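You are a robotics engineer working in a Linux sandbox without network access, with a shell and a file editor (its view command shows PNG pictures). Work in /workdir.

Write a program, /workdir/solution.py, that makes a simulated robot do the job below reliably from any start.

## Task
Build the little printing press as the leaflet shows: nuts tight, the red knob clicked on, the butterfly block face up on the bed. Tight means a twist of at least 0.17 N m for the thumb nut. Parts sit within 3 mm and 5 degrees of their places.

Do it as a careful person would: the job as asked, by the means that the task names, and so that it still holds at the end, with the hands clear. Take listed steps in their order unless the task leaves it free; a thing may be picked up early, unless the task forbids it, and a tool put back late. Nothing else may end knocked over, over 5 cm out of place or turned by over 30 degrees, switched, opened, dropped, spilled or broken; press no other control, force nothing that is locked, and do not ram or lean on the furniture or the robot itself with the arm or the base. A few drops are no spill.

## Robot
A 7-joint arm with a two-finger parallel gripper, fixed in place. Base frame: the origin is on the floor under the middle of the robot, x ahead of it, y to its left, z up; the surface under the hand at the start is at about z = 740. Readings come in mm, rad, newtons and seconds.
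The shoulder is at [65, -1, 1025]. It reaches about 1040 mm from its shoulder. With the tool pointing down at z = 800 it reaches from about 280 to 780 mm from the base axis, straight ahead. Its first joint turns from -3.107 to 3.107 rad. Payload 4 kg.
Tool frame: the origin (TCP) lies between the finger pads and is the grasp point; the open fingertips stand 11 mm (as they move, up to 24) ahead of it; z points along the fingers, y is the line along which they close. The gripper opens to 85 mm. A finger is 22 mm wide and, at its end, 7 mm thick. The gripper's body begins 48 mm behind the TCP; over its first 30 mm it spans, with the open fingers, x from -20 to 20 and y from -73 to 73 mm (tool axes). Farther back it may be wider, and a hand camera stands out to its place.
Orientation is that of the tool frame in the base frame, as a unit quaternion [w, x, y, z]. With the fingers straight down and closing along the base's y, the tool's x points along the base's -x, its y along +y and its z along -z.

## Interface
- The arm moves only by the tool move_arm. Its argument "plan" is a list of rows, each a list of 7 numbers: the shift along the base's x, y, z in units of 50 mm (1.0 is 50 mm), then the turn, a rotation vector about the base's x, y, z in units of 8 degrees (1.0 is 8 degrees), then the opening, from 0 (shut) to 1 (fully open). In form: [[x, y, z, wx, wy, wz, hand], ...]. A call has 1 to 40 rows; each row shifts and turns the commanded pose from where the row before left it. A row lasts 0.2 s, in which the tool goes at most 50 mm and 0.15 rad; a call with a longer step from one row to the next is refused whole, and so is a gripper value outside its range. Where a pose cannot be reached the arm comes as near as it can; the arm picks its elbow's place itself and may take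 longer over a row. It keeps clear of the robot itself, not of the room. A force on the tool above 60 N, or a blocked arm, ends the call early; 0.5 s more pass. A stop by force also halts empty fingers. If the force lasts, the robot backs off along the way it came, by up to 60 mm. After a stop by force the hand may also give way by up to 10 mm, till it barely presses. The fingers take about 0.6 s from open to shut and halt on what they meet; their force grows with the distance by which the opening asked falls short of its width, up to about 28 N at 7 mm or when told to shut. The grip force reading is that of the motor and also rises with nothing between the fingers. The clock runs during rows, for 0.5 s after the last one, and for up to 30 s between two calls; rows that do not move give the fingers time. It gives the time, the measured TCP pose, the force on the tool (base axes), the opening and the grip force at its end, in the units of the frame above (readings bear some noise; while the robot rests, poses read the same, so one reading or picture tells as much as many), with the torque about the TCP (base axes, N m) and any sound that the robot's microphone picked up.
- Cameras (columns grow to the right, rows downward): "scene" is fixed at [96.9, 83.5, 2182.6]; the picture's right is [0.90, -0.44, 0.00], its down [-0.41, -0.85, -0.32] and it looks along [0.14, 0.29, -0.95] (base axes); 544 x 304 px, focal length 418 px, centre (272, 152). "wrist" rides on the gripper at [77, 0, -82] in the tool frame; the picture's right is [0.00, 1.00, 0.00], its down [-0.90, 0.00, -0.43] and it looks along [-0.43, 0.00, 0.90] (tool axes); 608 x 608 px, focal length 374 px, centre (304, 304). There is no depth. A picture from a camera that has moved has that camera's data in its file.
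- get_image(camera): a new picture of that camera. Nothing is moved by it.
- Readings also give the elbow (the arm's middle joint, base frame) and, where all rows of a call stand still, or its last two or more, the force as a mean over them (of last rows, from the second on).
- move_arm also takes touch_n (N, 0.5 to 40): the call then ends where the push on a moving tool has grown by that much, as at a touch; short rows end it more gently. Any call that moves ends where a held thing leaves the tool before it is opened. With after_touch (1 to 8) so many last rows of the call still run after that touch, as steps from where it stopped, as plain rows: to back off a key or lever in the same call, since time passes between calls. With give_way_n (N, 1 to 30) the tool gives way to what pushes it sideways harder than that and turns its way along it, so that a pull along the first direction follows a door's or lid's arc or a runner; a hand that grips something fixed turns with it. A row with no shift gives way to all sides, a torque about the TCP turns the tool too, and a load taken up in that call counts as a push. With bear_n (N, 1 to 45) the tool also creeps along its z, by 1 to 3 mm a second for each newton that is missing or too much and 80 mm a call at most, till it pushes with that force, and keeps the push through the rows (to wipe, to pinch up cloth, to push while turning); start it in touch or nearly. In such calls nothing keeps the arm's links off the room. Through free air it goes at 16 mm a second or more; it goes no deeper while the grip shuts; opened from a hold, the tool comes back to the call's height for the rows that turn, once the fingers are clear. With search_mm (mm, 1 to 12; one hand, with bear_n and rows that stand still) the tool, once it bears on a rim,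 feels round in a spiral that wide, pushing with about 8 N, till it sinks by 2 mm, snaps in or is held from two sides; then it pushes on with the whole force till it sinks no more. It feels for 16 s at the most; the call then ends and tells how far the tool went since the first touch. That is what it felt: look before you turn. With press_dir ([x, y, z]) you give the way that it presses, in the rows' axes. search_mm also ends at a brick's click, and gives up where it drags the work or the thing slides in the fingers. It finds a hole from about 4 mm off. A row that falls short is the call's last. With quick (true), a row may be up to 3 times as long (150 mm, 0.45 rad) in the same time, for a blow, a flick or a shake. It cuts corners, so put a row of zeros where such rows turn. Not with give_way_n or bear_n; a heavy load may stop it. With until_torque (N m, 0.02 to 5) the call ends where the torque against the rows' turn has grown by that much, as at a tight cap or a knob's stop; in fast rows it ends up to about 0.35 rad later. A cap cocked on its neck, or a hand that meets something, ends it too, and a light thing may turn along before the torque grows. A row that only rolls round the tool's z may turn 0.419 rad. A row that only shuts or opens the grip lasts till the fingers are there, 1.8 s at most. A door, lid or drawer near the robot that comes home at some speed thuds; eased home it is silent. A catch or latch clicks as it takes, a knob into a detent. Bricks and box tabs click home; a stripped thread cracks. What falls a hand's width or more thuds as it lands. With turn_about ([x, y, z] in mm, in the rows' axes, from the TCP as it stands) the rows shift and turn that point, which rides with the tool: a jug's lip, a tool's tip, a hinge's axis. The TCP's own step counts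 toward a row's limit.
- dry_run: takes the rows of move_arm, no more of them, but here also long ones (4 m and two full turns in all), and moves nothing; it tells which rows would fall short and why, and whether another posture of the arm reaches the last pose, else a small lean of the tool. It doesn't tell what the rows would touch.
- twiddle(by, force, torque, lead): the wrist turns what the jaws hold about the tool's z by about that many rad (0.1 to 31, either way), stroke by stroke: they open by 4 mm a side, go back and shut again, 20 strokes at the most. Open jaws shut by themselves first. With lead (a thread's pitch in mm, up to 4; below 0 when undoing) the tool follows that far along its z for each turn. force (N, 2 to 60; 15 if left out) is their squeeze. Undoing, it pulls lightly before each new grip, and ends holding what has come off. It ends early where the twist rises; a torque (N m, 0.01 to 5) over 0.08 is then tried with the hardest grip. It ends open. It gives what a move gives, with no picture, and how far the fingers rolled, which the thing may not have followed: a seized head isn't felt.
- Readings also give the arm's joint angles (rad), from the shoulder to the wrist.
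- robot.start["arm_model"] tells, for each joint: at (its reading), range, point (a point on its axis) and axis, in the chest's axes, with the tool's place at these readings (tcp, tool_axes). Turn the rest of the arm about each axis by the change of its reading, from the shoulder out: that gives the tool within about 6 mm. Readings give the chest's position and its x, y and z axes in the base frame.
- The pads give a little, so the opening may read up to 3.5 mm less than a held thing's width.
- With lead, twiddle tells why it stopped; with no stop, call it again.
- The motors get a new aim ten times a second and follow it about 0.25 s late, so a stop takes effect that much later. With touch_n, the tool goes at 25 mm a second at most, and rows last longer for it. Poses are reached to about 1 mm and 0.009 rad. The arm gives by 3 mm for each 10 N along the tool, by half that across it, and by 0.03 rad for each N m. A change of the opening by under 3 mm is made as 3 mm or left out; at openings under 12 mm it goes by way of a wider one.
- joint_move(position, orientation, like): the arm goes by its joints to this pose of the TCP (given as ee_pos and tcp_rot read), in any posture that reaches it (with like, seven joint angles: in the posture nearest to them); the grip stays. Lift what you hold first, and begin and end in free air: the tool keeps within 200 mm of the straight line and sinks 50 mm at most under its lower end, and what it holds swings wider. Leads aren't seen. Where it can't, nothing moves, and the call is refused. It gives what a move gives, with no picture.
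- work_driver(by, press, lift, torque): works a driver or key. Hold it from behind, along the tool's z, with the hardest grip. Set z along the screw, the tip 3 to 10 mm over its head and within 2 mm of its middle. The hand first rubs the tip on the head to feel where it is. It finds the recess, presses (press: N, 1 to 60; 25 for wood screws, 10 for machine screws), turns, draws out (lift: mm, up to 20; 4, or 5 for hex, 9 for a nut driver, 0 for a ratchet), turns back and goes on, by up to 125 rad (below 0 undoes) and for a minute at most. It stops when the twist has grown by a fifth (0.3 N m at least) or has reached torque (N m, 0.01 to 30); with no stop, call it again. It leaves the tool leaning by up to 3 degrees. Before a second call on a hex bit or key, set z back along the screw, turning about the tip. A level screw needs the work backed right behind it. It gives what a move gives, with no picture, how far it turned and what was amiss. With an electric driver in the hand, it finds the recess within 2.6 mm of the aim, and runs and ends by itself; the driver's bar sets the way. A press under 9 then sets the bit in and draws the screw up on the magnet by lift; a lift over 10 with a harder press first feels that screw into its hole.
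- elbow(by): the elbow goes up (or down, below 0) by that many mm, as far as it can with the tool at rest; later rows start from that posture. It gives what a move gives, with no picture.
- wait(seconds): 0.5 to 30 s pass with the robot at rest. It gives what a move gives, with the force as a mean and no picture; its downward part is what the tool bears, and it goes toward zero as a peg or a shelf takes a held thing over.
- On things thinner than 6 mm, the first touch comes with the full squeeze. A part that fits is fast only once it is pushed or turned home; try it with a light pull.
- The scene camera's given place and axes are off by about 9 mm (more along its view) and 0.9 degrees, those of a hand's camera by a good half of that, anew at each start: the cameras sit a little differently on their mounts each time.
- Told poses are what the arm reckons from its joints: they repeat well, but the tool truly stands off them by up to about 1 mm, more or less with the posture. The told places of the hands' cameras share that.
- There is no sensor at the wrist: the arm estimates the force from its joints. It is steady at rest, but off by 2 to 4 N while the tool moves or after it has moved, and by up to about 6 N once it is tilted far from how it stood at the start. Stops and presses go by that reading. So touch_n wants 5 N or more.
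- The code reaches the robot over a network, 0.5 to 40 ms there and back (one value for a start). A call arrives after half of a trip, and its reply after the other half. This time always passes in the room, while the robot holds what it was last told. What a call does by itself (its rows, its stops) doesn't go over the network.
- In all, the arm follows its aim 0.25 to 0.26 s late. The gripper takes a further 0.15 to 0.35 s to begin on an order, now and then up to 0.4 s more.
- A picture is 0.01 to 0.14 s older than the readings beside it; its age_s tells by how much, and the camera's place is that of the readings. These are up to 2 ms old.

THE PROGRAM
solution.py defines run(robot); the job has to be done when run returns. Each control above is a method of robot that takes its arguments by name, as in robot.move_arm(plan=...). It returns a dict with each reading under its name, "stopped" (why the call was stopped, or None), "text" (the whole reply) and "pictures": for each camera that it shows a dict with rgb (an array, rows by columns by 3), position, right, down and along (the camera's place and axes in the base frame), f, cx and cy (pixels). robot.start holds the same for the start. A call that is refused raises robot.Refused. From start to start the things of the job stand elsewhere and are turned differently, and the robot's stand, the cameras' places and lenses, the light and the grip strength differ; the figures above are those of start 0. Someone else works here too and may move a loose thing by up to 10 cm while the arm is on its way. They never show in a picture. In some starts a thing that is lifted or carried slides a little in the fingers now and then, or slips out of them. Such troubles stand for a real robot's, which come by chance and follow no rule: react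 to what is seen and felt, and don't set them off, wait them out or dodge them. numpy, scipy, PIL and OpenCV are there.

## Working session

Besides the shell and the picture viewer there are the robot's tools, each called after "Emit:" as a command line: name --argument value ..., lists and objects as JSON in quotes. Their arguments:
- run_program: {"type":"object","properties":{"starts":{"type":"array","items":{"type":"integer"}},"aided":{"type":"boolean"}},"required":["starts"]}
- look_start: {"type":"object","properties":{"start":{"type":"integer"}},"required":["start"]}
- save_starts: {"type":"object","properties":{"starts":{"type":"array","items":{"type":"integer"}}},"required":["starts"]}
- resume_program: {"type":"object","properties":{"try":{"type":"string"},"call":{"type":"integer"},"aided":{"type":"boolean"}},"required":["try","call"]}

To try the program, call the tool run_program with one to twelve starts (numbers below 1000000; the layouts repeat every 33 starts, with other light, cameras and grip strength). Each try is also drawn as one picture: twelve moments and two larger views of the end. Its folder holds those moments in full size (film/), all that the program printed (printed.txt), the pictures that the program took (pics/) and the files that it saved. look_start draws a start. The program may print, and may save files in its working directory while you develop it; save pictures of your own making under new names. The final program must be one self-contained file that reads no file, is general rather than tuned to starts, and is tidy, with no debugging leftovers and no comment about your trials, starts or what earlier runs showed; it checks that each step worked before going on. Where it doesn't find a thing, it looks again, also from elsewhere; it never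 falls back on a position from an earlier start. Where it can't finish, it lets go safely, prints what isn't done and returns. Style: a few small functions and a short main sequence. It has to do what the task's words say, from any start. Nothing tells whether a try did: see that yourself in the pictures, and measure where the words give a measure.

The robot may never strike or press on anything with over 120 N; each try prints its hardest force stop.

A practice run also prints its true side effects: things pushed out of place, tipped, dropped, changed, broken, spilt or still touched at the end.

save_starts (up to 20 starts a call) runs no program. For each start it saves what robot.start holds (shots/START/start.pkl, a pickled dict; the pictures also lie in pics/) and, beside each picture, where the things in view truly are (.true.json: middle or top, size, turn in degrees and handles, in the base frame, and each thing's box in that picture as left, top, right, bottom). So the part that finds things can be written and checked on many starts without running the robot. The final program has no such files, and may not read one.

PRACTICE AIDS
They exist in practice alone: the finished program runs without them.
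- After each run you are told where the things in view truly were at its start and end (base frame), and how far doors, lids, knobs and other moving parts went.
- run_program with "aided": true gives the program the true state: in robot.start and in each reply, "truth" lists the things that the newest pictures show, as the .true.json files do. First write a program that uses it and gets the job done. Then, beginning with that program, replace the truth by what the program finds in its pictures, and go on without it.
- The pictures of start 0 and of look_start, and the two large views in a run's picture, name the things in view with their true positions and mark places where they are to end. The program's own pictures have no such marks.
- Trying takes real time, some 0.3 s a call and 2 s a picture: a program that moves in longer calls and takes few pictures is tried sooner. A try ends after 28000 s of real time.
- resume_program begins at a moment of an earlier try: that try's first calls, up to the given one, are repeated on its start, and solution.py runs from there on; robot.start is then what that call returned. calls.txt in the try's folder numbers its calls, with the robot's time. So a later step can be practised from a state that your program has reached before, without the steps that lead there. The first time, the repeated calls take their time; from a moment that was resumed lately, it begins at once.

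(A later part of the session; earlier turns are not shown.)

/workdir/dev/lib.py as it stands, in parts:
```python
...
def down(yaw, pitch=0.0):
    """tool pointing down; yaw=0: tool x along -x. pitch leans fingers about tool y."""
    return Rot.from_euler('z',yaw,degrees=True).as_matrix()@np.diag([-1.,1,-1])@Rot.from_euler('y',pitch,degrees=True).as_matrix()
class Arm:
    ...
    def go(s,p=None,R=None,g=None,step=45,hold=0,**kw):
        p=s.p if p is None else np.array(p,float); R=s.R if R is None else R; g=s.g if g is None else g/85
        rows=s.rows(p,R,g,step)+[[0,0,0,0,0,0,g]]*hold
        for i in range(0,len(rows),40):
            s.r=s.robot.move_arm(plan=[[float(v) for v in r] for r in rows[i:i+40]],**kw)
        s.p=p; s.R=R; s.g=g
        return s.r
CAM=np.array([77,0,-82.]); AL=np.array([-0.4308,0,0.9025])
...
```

View /workdir/pics/a.png

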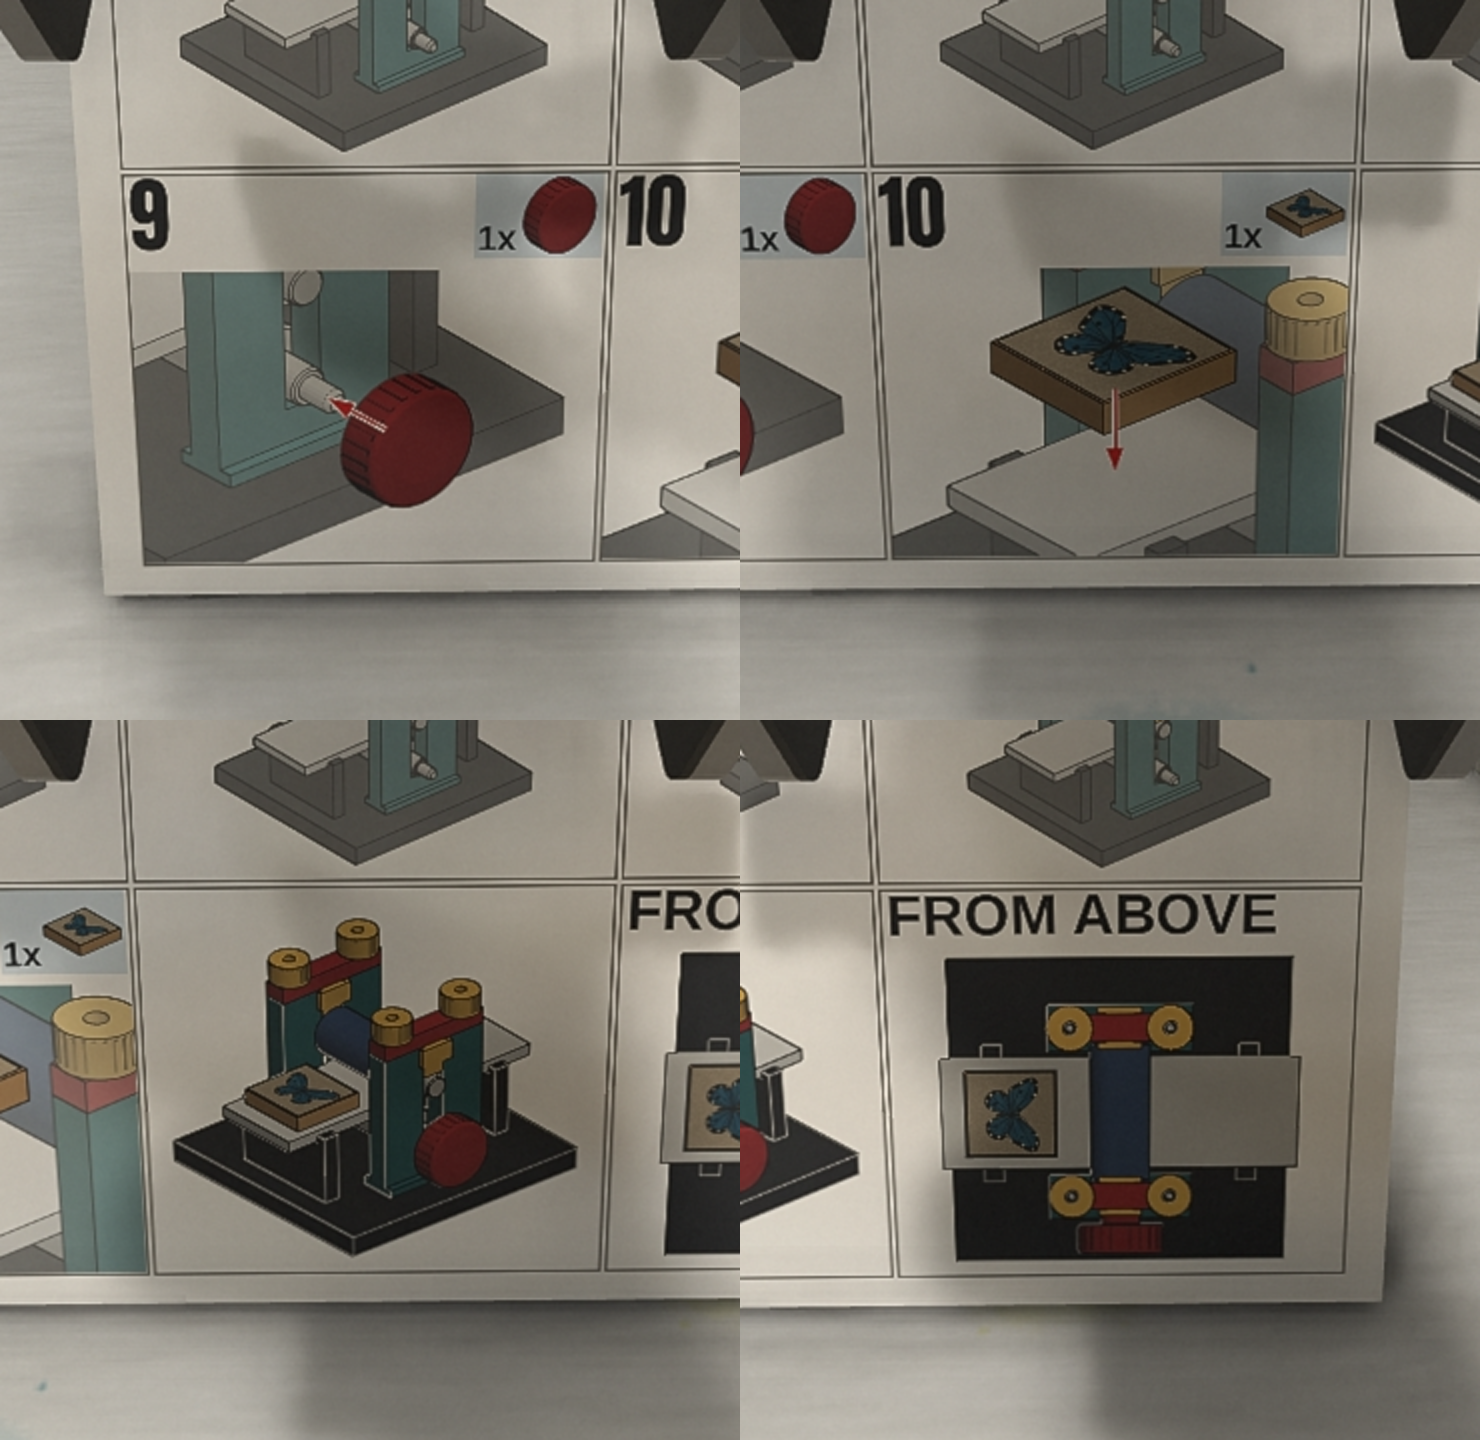

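View /workdir/pics/b.png

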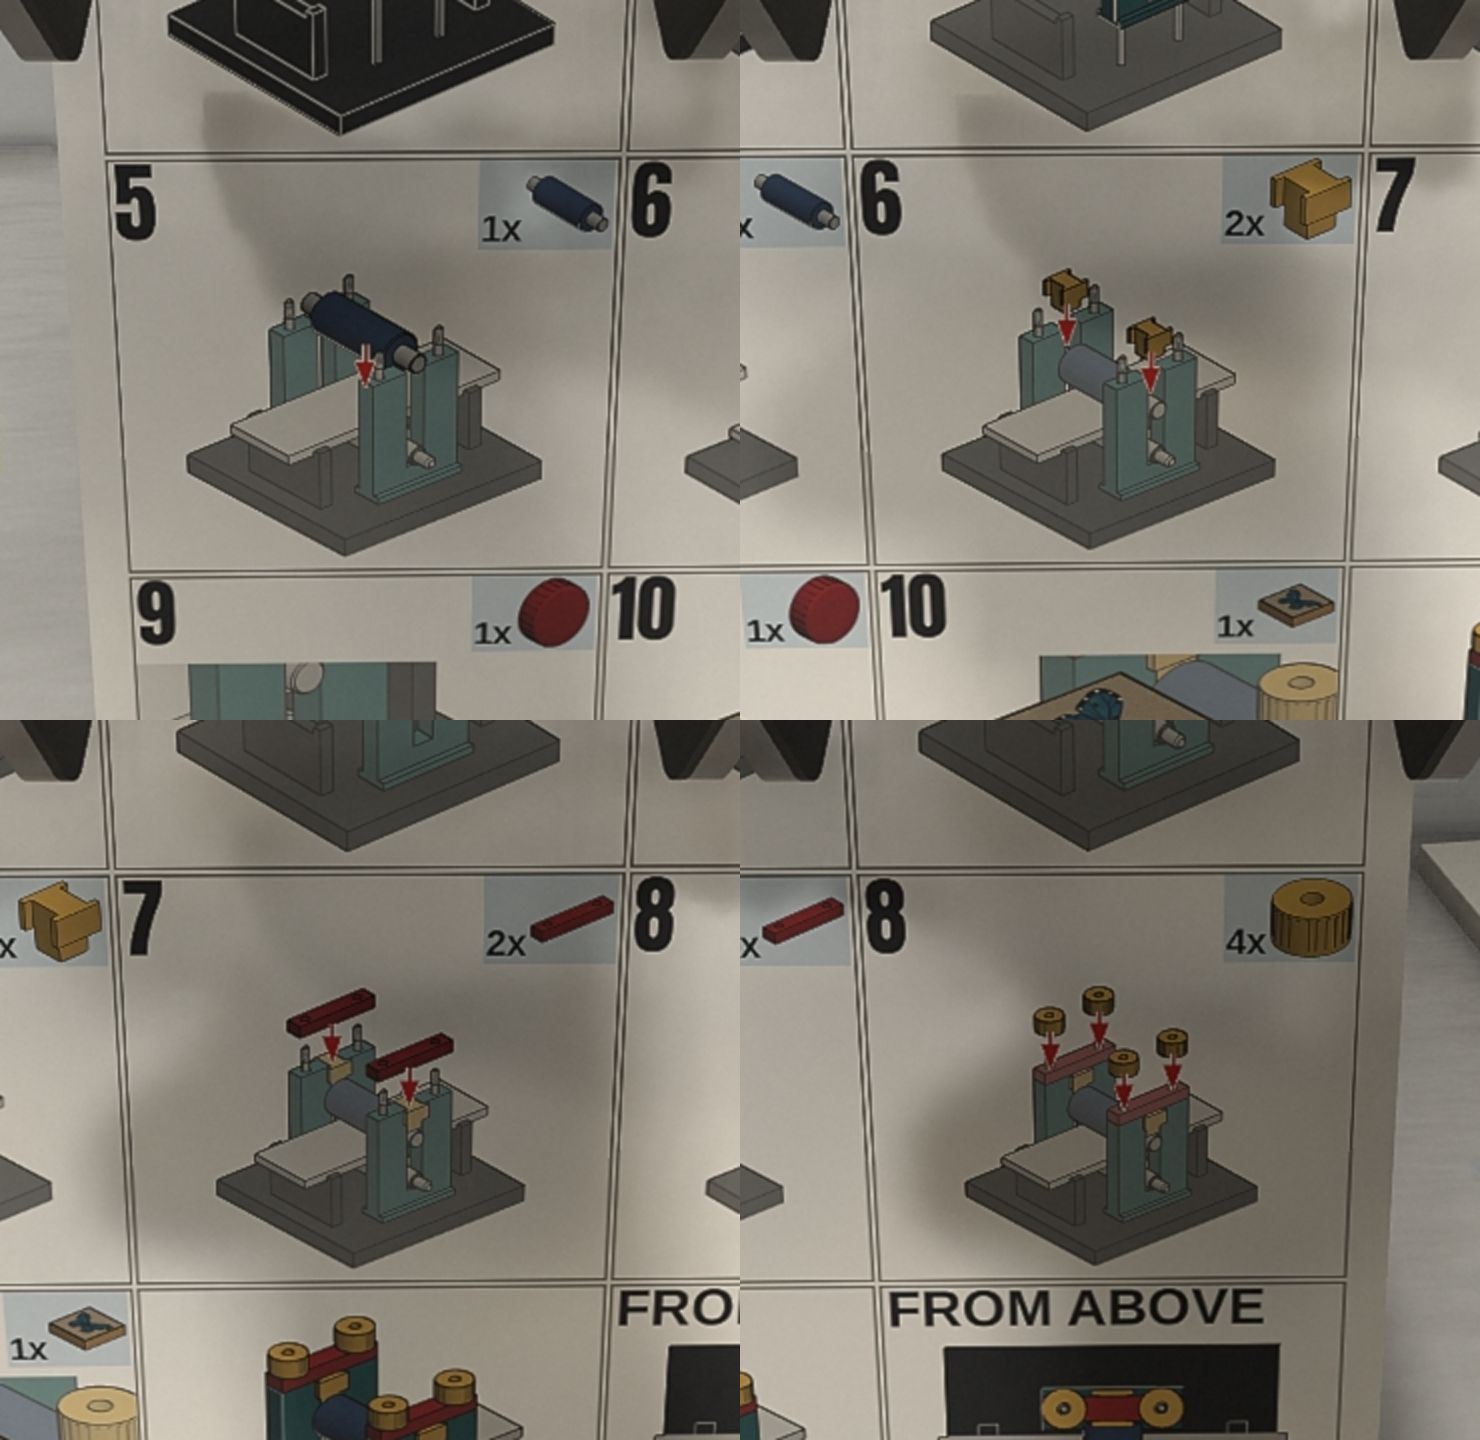

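View /workdir/pics/c.png

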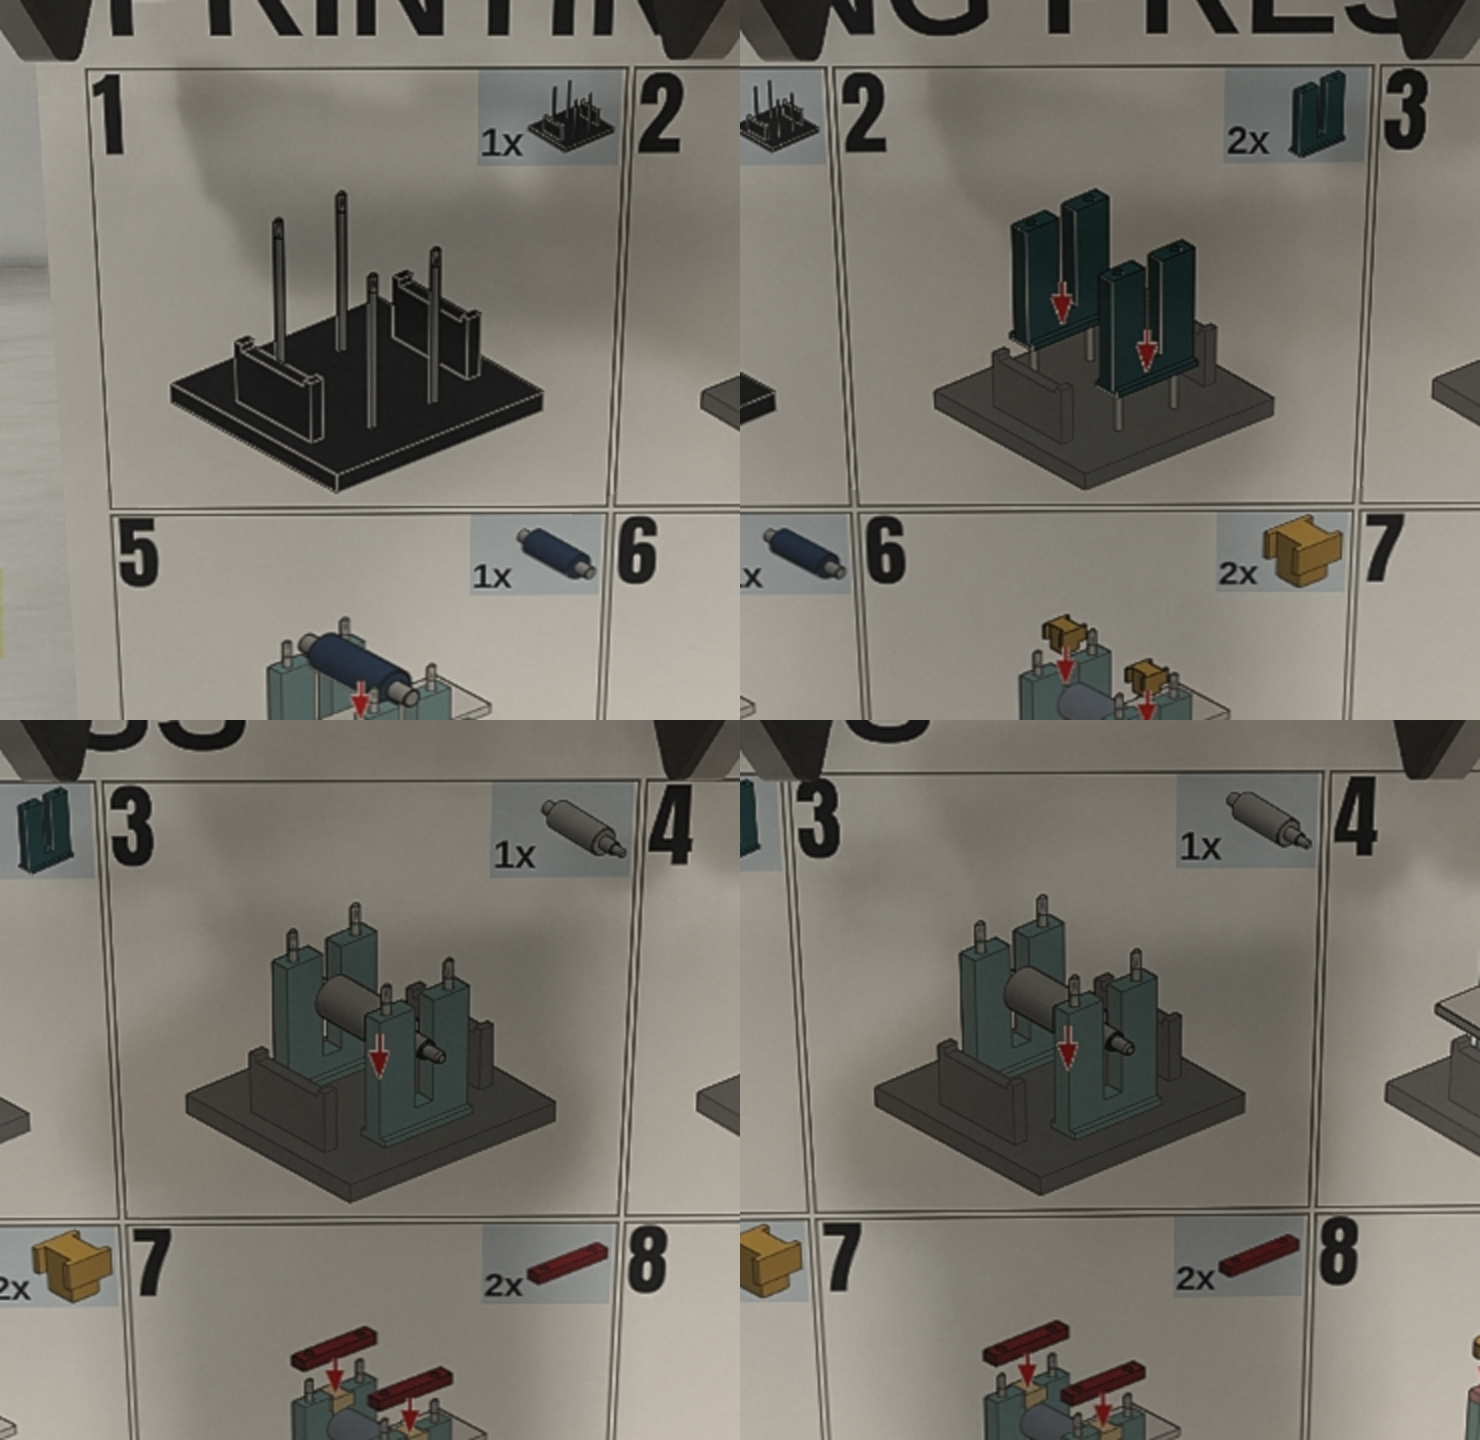

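```bash
cd /workdir; cat > dev/truth.py <<'E'
import json,numpy as np
def things(s):
    out=[]
    for c in ['scene','wrist']:
        for t in json.load(open(f'/workdir/shots/{s}/pics/000_{c}.true.json'))['things']:
            if not any(o['name']==t['name'] and o['centre']==t['centre'] for o in out): out.append(t)
    return out
E
cd dev; python3 - <<'E'
from truth import *
import collections
rng=collections.defaultdict(list)
for s in range(33):
    T=things(s)
    tr=[t for t in T if t['name']=='top roller'][0]; dr=[t for t in T if t['name']=='drive roller'][0]
    a=np.array(tr['centre'][:2]);b=np.array(dr['centre'][:2]); ex=(b-a)/np.linalg.norm(b-a); ey=np.array([-ex[1],ex[0]])
    o=(a+b)/2
    ang=np.degrees(np.arctan2(ex[1],ex[0]))
    base=[t for t in T if t['name']=='press base'][0]
    odd=[(t['name'],t['tilt'],t['foot_top_z']) for t in T if (t['tilt']!=0 and 'roller' not in t['name'] and 'knob' not in t['name']) or (t['foot_top_z'][0] not in(749,758,740))]
    print(s,len([t for t in T if 'board' not in t['name']]),np.round(o),round(ang),'base',np.round([(base['centre'][:2]-o)@ex,(base['centre'][:2]-o)@ey]),round((base['yaw']-ang+180)%360-180),'maxr',round(max(np.hypot(t['centre'][0]-60,t['centre'][1]) for t in T)),'minr',round(min(np.hypot(t['centre'][0]-60,t['centre'][1]) for t in T)),odd)
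    for t in T:
        d=t['centre'][:2]-o; rng[t['name']].append([d@ex,d@ey,(t['yaw']-ang+180)%360-180])
for k,v in rng.items(): print(k,np.round(np.min(v,0)),np.round(np.max(v,0)))
E
```

```text
0 16 [182. 410.] -43 base [ 50. 108.] 21 maxr 785 minr 340 [('bridge bar', 11, [740.0, 763.0])]
1 16 [431. 384.] -45 base [37. 56.] -172 maxr 782 minr 502 []
2 16 [358. 380.] -43 base [ 61. 124.] 180 maxr 754 minr 423 []
3 16 [376. 117.] -90 base [32. -3.] 2 maxr 727 minr 320 [('bridge bar', 17, [740.0, 767.0])]
4 16 [290. 314.] -45 base [ 28. 115.] 0 maxr 715 minr 361 []
5 16 [254. 420.] -45 base [28. -7.] 174 maxr 767 minr 378 [('bearing block', 90, [740.0, 762.0])]
6 16 [254. 420.] -45 base [19. 33.] 7 maxr 796 minr 388 [('thumb nut', 90, [737.0, 765.0])]
7 16 [290. 314.] -45 base [26. 24.] -176 maxr 765 minr 341 [('thumb nut', 35, [737.0, 766.0])]
8 16 [376.  67.] -90 base [31. 94.] 85 maxr 648 minr 355 [('bridge bar', 90, [740.0, 754.0])]
9 15 [290. 314.] -45 base [ 28. 115.] 0 maxr 701 minr 358 [('bridge bar', 20, [740.0, 766.0])]
10 16 [219. 384.] -45 base [ 27. 114.] 0 maxr 745 minr 348 [('thumb nut', 90, [737.0, 765.0])]
11 16 [362. 390.] -45 base [ 27. 114.] 0 maxr 818 minr 448 [('bridge bar', 90, [740.0, 754.0])]
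12 16 [296. 307.] -46 base [33. 62.] -175 maxr 703 minr 316 [('bearing block', 65, [736.0, 765.0])]
13 16 [280. 314.] -45 base [ 27. 115.] 0 maxr 774 minr 319 [('bridge bar', 90, [740.0, 754.0]), ('thumb nut', 35, [738.0, 766.0])]
14 16 [331. 424.] -43 base [ 26. 115.] 0 maxr 823 minr 506 []
15 16 [219. 455.] -45 base [ 27. 115.] 0 maxr 859 minr 385 []
16 16 [358. -32.] -89 base [ 48. 165.] 0 maxr 658 minr 292 []
17 16 [260. 412.] -46 base [ 27. 115.] 0 maxr 738 minr 368 [('thumb nut', 29, [738.0, 765.0])]
18 16 [290. 384.] -45 base [ 28. 115.] 0 maxr 794 minr 341 [('side frame', 81, [740.0, 780.0]), ('bridge bar', 11, [740.0, 762.0]), ('thumb nut', 90, [737.0, 765.0])]
19 16 [396. 349.] -45 base [ 27. 115.] 0 maxr 787 minr 432 []
20 16 [214. 398.] -44 base [ 27. 115.] 0 maxr 738 minr 286 [('bearing block', 90, [740.0, 761.0])]
21 15 [360. 314.] -45 base [ 52. 122.] -86 maxr 730 minr 382 []
22 16 [396. 349.] -45 base [ 27. 115.] 0 maxr 791 minr 480 [('bridge bar', 90, [740.0, 754.0])]
23 16 [199. 415.] -46 base [ 27. 115.] 0 maxr 827 minr 352 []
24 16 [360. 384.] -45 base [ 32. 137.] 4 maxr 757 minr 464 []
25 16 [376. 117.] -90 base [60. 40.] -87 maxr 686 minr 300 []
26 16 [240. 346.] -44 base [ 27. 115.] 0 maxr 772 minr 315 []
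27 16 [442. 178.] -46 base [ 26. 115.] 0 maxr 790 minr 409 [('bridge bar', 90, [740.0, 754.0]), ('bridge bar', 25, [740.0, 763.0])]
28 16 [184. 420.] -45 base [ 27. 115.] 0 maxr 827 minr 385 [('bridge bar', 16, [740.0, 761.0])]
29 16 [219. 384.] -45 base [54. 98.] -80 maxr 757 minr 373 [('bearing block', 90, [740.0, 761.0]), ('bridge bar', 23, [740.0, 761.0]), ('thumb nut', 90, [737.0, 765.0])]
30 16 [370. 116.] -90 base [60. 55.] -6 maxr 684 minr 333 [('thumb nut', 35, [738.0, 766.0]), ('thumb nut', 90, [735.0, 767.0])]
31 16 [396. 349.] -45 base [ 27. 115.] 0 maxr 779 minr 457 [('thumb nut', 35, [738.0, 766.0])]
32 16 [360. 384.] -45 base [ 27. 114.] 0 maxr 774 minr 403 [('thumb nut', 29, [738.0, 765.0]), ('thumb nut', 38, [738.0, 767.0]), ('thumb nut', 33, [739.0, 764.0])]
press base [  19.   -7. -176.] [ 61. 165. 180.]
side frame [-210.  -65. -178.] [406. 296. 175.]
bearing block [-393. -108. -179.] [412. 279. 178.]
bridge bar [-385. -101. -178.] [402. 283. 176.]
drive roller [233.  -0. -91.] [233.   0. -89.]
top roller [-233.   -0.  -91.] [-233.    0.  -90.]
press bed [-127.  -23. -177.] [  7. 145. 179.]
butterfly printing block [ 156.  -77. -179.] [406. 217. 178.]
thumb nut [-399.  -97. -174.] [412. 263. 175.]
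drive knob [369.  -0. -91.] [371.   2. -90.]
press board [27. 84.  0.] [27. 84.  0.]
```

```bash
cd /workdir; cat dev/lib.py > solution.py; cat >> solution.py <<'E'
def run(robot):
    a=Arm(robot)
    T=robot.start['truth']
    def get(n,i=0): return [t for t in T if t['name']==n][i]
    a.go([330,330,1100],down(45))
    def shot(t,dist,yaw,pitch,dz=0):
        c=np.array(t['centre'],float)+[0,0,dz]
        R=down(yaw,pitch)
        d=np.array([-0.4308,0,0.9025]); dn=np.array([-0.9025,0,-0.4308]); d=d-0.2*dn; d/=np.linalg.norm(d)
        p=c-R@(CAM+d*dist)
        a.go([a.p[0],a.p[1],max(a.p[2],960)]); a.go([p[0],p[1],max(p[2],960)],R); r=a.go(p,R,hold=2)
        robot.get_image(camera='wrist'); print(t['name'],yaw,pitch,np.round(np.array(r['ee_pos'])-p,1),r['stopped'])
    b=get('press base')
    for yaw in (45,135,90,0,-45): shot(b,250,yaw,0)
    shot(b,280,45,-30); shot(b,280,135,-30)
    f=get('side frame',1)
    shot(f,190,77,-25); shot(f,190,77,0);shot(f,190,167,0)
    shot(get('drive roller'),150,45,0); shot(get('drive roller'),180,45,-20)
    shot(get('drive knob'),150,45,0); shot(get('drive knob'),170,-45,-20); shot(get('drive knob'),170,135,-20)
    shot(get('bearing block',1),150,51,-15); shot(get('bearing block',1),150,141,-15);shot(get('bearing block',1),150,51,12)
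    shot(get('bridge bar',1),150,52,0)
    shot(get('thumb nut',3),140,45,0);shot(get('thumb nut',3),150,45,-25)
    shot(get('butterfly printing block'),150,39,0)
    shot(get('top roller'),150,45,0)
    shot(get('press bed'),220,47,0)
E
```

```text
(no output)
```

Emit:
run_program --starts '[4]' --aided true

```text
start 4: the program ran to its end; ended at 119 s after 97 calls; force stops 0; side effects: none; picture: runs/008_start4/film.png
truly, at the start (base frame, mm): press base middle [390.0, 375.0, 813.0], turned -45.0 degrees; side frame middle [248.0, 569.0, 795.0], turned -129.0 degrees; bearing block middle [267.0, 630.0, 760.0], turned -150.0 degrees; bridge bar middle [234.0, 694.0, 754.0], turned -15.0 degrees; side frame middle [580.0, 247.0, 795.0], turned 77.0 degrees; bearing block middle [485.0, 57.0, 760.0], turned 51.0 degrees; bridge bar middle [507.0, 179.0, 754.0], turned -128.0 degrees; drive roller middle [454.0, 149.0, 774.0], turned -135.0 degrees; top roller middle [125.0, 478.0, 774.0], turned -135.0 degrees; press bed middle [231.0, 407.0, 753.0], turned -43.0 degrees; butterfly printing block middle [443.0, 247.0, 754.0], turned -51.0 degrees; thumb nut middle [29.0, 617.0, 746.0], turned -3.0 degrees; thumb nut middle [361.0, 614.0, 746.0], turned -128.0 degrees; thumb nut middle [621.0, 88.0, 755.0], turned 105.0 degrees; thumb nut middle [401.0, 117.0, 755.0], turned -175.0 degrees; drive knob middle [552.0, 53.0, 781.0], turned -135.0 degrees
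truly, at the end (base frame, mm): press base middle [390.0, 375.0, 813.0], turned -45.0 degrees; side frame middle [248.0, 569.0, 795.0], turned -129.0 degrees; bearing block middle [267.0, 630.0, 760.0], turned -150.0 degrees; bridge bar middle [234.0, 694.0, 754.0], turned -15.0 degrees; side frame middle [568.0, 175.0, 763.0], turned -28.0 degrees; bearing block middle [485.0, 57.0, 760.0], turned 51.0 degrees; bridge bar middle [507.0, 179.0, 754.0], turned -128.0 degrees; drive roller middle [454.0, 149.0, 774.0], turned -135.0 degrees; top roller middle [125.0, 478.0, 774.0], turned -135.0 degrees; press bed middle [231.0, 407.0, 753.0], turned -43.0 degrees; butterfly printing block middle [443.0, 247.0, 754.0], turned -51.0 degrees; thumb nut middle [29.0, 617.0, 746.0], turned -3.0 degrees; thumb nut middle [361.0, 614.0, 746.0], turned -128.0 degrees; thumb nut middle [401.0, 117.0, 755.0], turned -175.0 degrees; press board middle [368.0, 354.0, 753.0], turned -45.0 degrees; press leaflet middle [669.0, 516.0, 873.0], turned -48.0 degrees
press base 45 0 [ 0.2  0.1 -0.3] None
press base 135 0 [ 8.5 -0.5 -0.6] None
press base 90 0 [ 8.1 -0.  -0.3] None
press base 0 0 [ 8.5 -0.3 -0.1] None
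press base -45 0 [7.5 0.6 0.1] None
press base 45 -30 [7.7 0.8 0.1] None
press base 135 -30 [-8.2  0.4  0.5] None
side frame 77 -25 [-8.4  0.4  0.9] None
side frame 77 0 [-8.3  0.1  0.8] None
side frame 167 0 [12.5 12.8  1.1] None
drive roller 45 0 [13.  12.5 -0. ] None
drive roller 45 -20 [13.4 12.6  0.9] None
drive knob 45 0 [12.8 12.8  0.3] None
drive knob -45 -20 [12.6 11.9  0.4] None
drive knob 135 -20 [12.6 11.9  0.1] None
bearing block 51 -15 [12.5 11.4  0.7] None
bearing block 141 -15 [12.6 11.6  0.4] None
bearing block 51 12 [12.9 11.4  0.7] None
bridge bar 52 0 [13.3 11.   0.3] None
thumb nut 45 0 [13.8 11.3  0.3] None
thumb nut 45 -25 [13.8 11.3  0.1] None
butterfly printing block 39 0 [13.5 10.4 -0. ] None
top roller 45 0 [14.1 11.   0.3] None
press bed 47 0 [13.3 11.2  0.1] None
```

```bash
cd /workdir; cat > dev/mont.py <<'E'
import cv2,numpy as np,glob,sys
def mont(ims,cols,out):
    while len(ims)%cols: ims.append(np.zeros_like(ims[0]))
    cv2.imwrite(out,np.vstack([np.hstack(ims[i:i+cols]) for i in range(0,len(ims),cols)]))
E
python3 -c "
import sys;sys.path.insert(0,'dev')
from mont import *
fs=sorted(glob.glob('runs/008_start4/pics/*wrist.png'))[1:]
print(fs)
def L(i,box=None,s=1):
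    im=cv2.imread(fs[i])[::-1,::-1]
    if box: im=im[box[1]:box[1]+box[2],box[0]:box[0]+box[2]]
    im=cv2.resize(im,None,fx=s,fy=s,interpolation=cv2.INTER_CUBIC); cv2.putText(im,fs[i][-13:-10],(5,20),0,0.6,(0,0,255),2); return im
mont([L(i,(100,160,400),1.5) for i in (0,1,5,6)],2,'pics/a.png')
mont([L(i,(130,180,360),1.4) for i in (7,8,9,10,11,12,13,14,22)],3,'pics/b.png')
mont([L(i,(190,270,220),2.2) for i in (15,16,17,18,19,20,21)],4,'pics/c.png')
"; cat runs/008_start4/calls.txt | head -50 | tr '\n' ';'
```

```text
['runs/008_start4/pics/006_wrist.png', 'runs/008_start4/pics/010_wrist.png', 'runs/008_start4/pics/015_wrist.png', 'runs/008_start4/pics/020_wrist.png', 'runs/008_start4/pics/024_wrist.png', 'runs/008_start4/pics/029_wrist.png', 'runs/008_start4/pics/034_wrist.png', 'runs/008_start4/pics/039_wrist.png', 'runs/008_start4/pics/043_wrist.png', 'runs/008_start4/pics/048_wrist.png', 'runs/008_start4/pics/053_wrist.png', 'runs/008_start4/pics/058_wrist.png', 'runs/008_start4/pics/062_wrist.png', 'runs/008_start4/pics/067_wrist.png', 'runs/008_start4/pics/073_wrist.png', 'runs/008_start4/pics/078_wrist.png', 'runs/008_start4/pics/083_wrist.png', 'runs/008_start4/pics/088_wrist.png', 'runs/008_start4/pics/093_wrist.png', 'runs/008_start4/pics/098_wrist.png', 'runs/008_start4/pics/102_wrist.png', 'runs/008_start4/pics/107_wrist.png', 'runs/008_start4/pics/112_wrist.png', 'runs/008_start4/pics/117_wrist.png']
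1 1.8 s move_arm;2 2.5 s move_arm;3 4.0 s move_arm;4 5.1 s move_arm;5 5.2 s get_image;6 5.9 s move_arm;7 8.3 s move_arm;8 9.4 s move_arm;9 9.5 s get_image;10 10.2 s move_arm;11 12.0 s move_arm;12 13.1 s move_arm;13 13.2 s get_image;14 13.9 s move_arm;15 16.9 s move_arm;16 18.0 s move_arm;17 18.1 s get_image;18 18.8 s move_arm;19 20.6 s move_arm;20 21.7 s move_arm;21 21.7 s get_image;22 22.5 s move_arm;23 25.4 s move_arm;24 26.6 s move_arm;25 26.6 s get_image;26 27.4 s move_arm;27 30.4 s move_arm;28 31.6 s move_arm;29 31.6 s get_image;30 32.4 s move_arm;31 34.5 s move_arm;32 35.9 s move_arm;33 35.9 s get_image;34 37.0 s move_arm;35 38.4 s move_arm;36 39.7 s move_arm;37 39.7 s get_image;38 40.7 s move_arm;39 42.6 s move_arm;40 44.0 s move_arm;41 44.0 s get_image;42 45.1 s move_arm;43 48.8 s move_arm;44 50.4 s move_arm;45 50.4 s get_image;46 51.7 s move_arm;47 52.8 s move_arm;48 54.2 s move_arm;49 54.2 s get_image;50 55.3 s move_arm;
```

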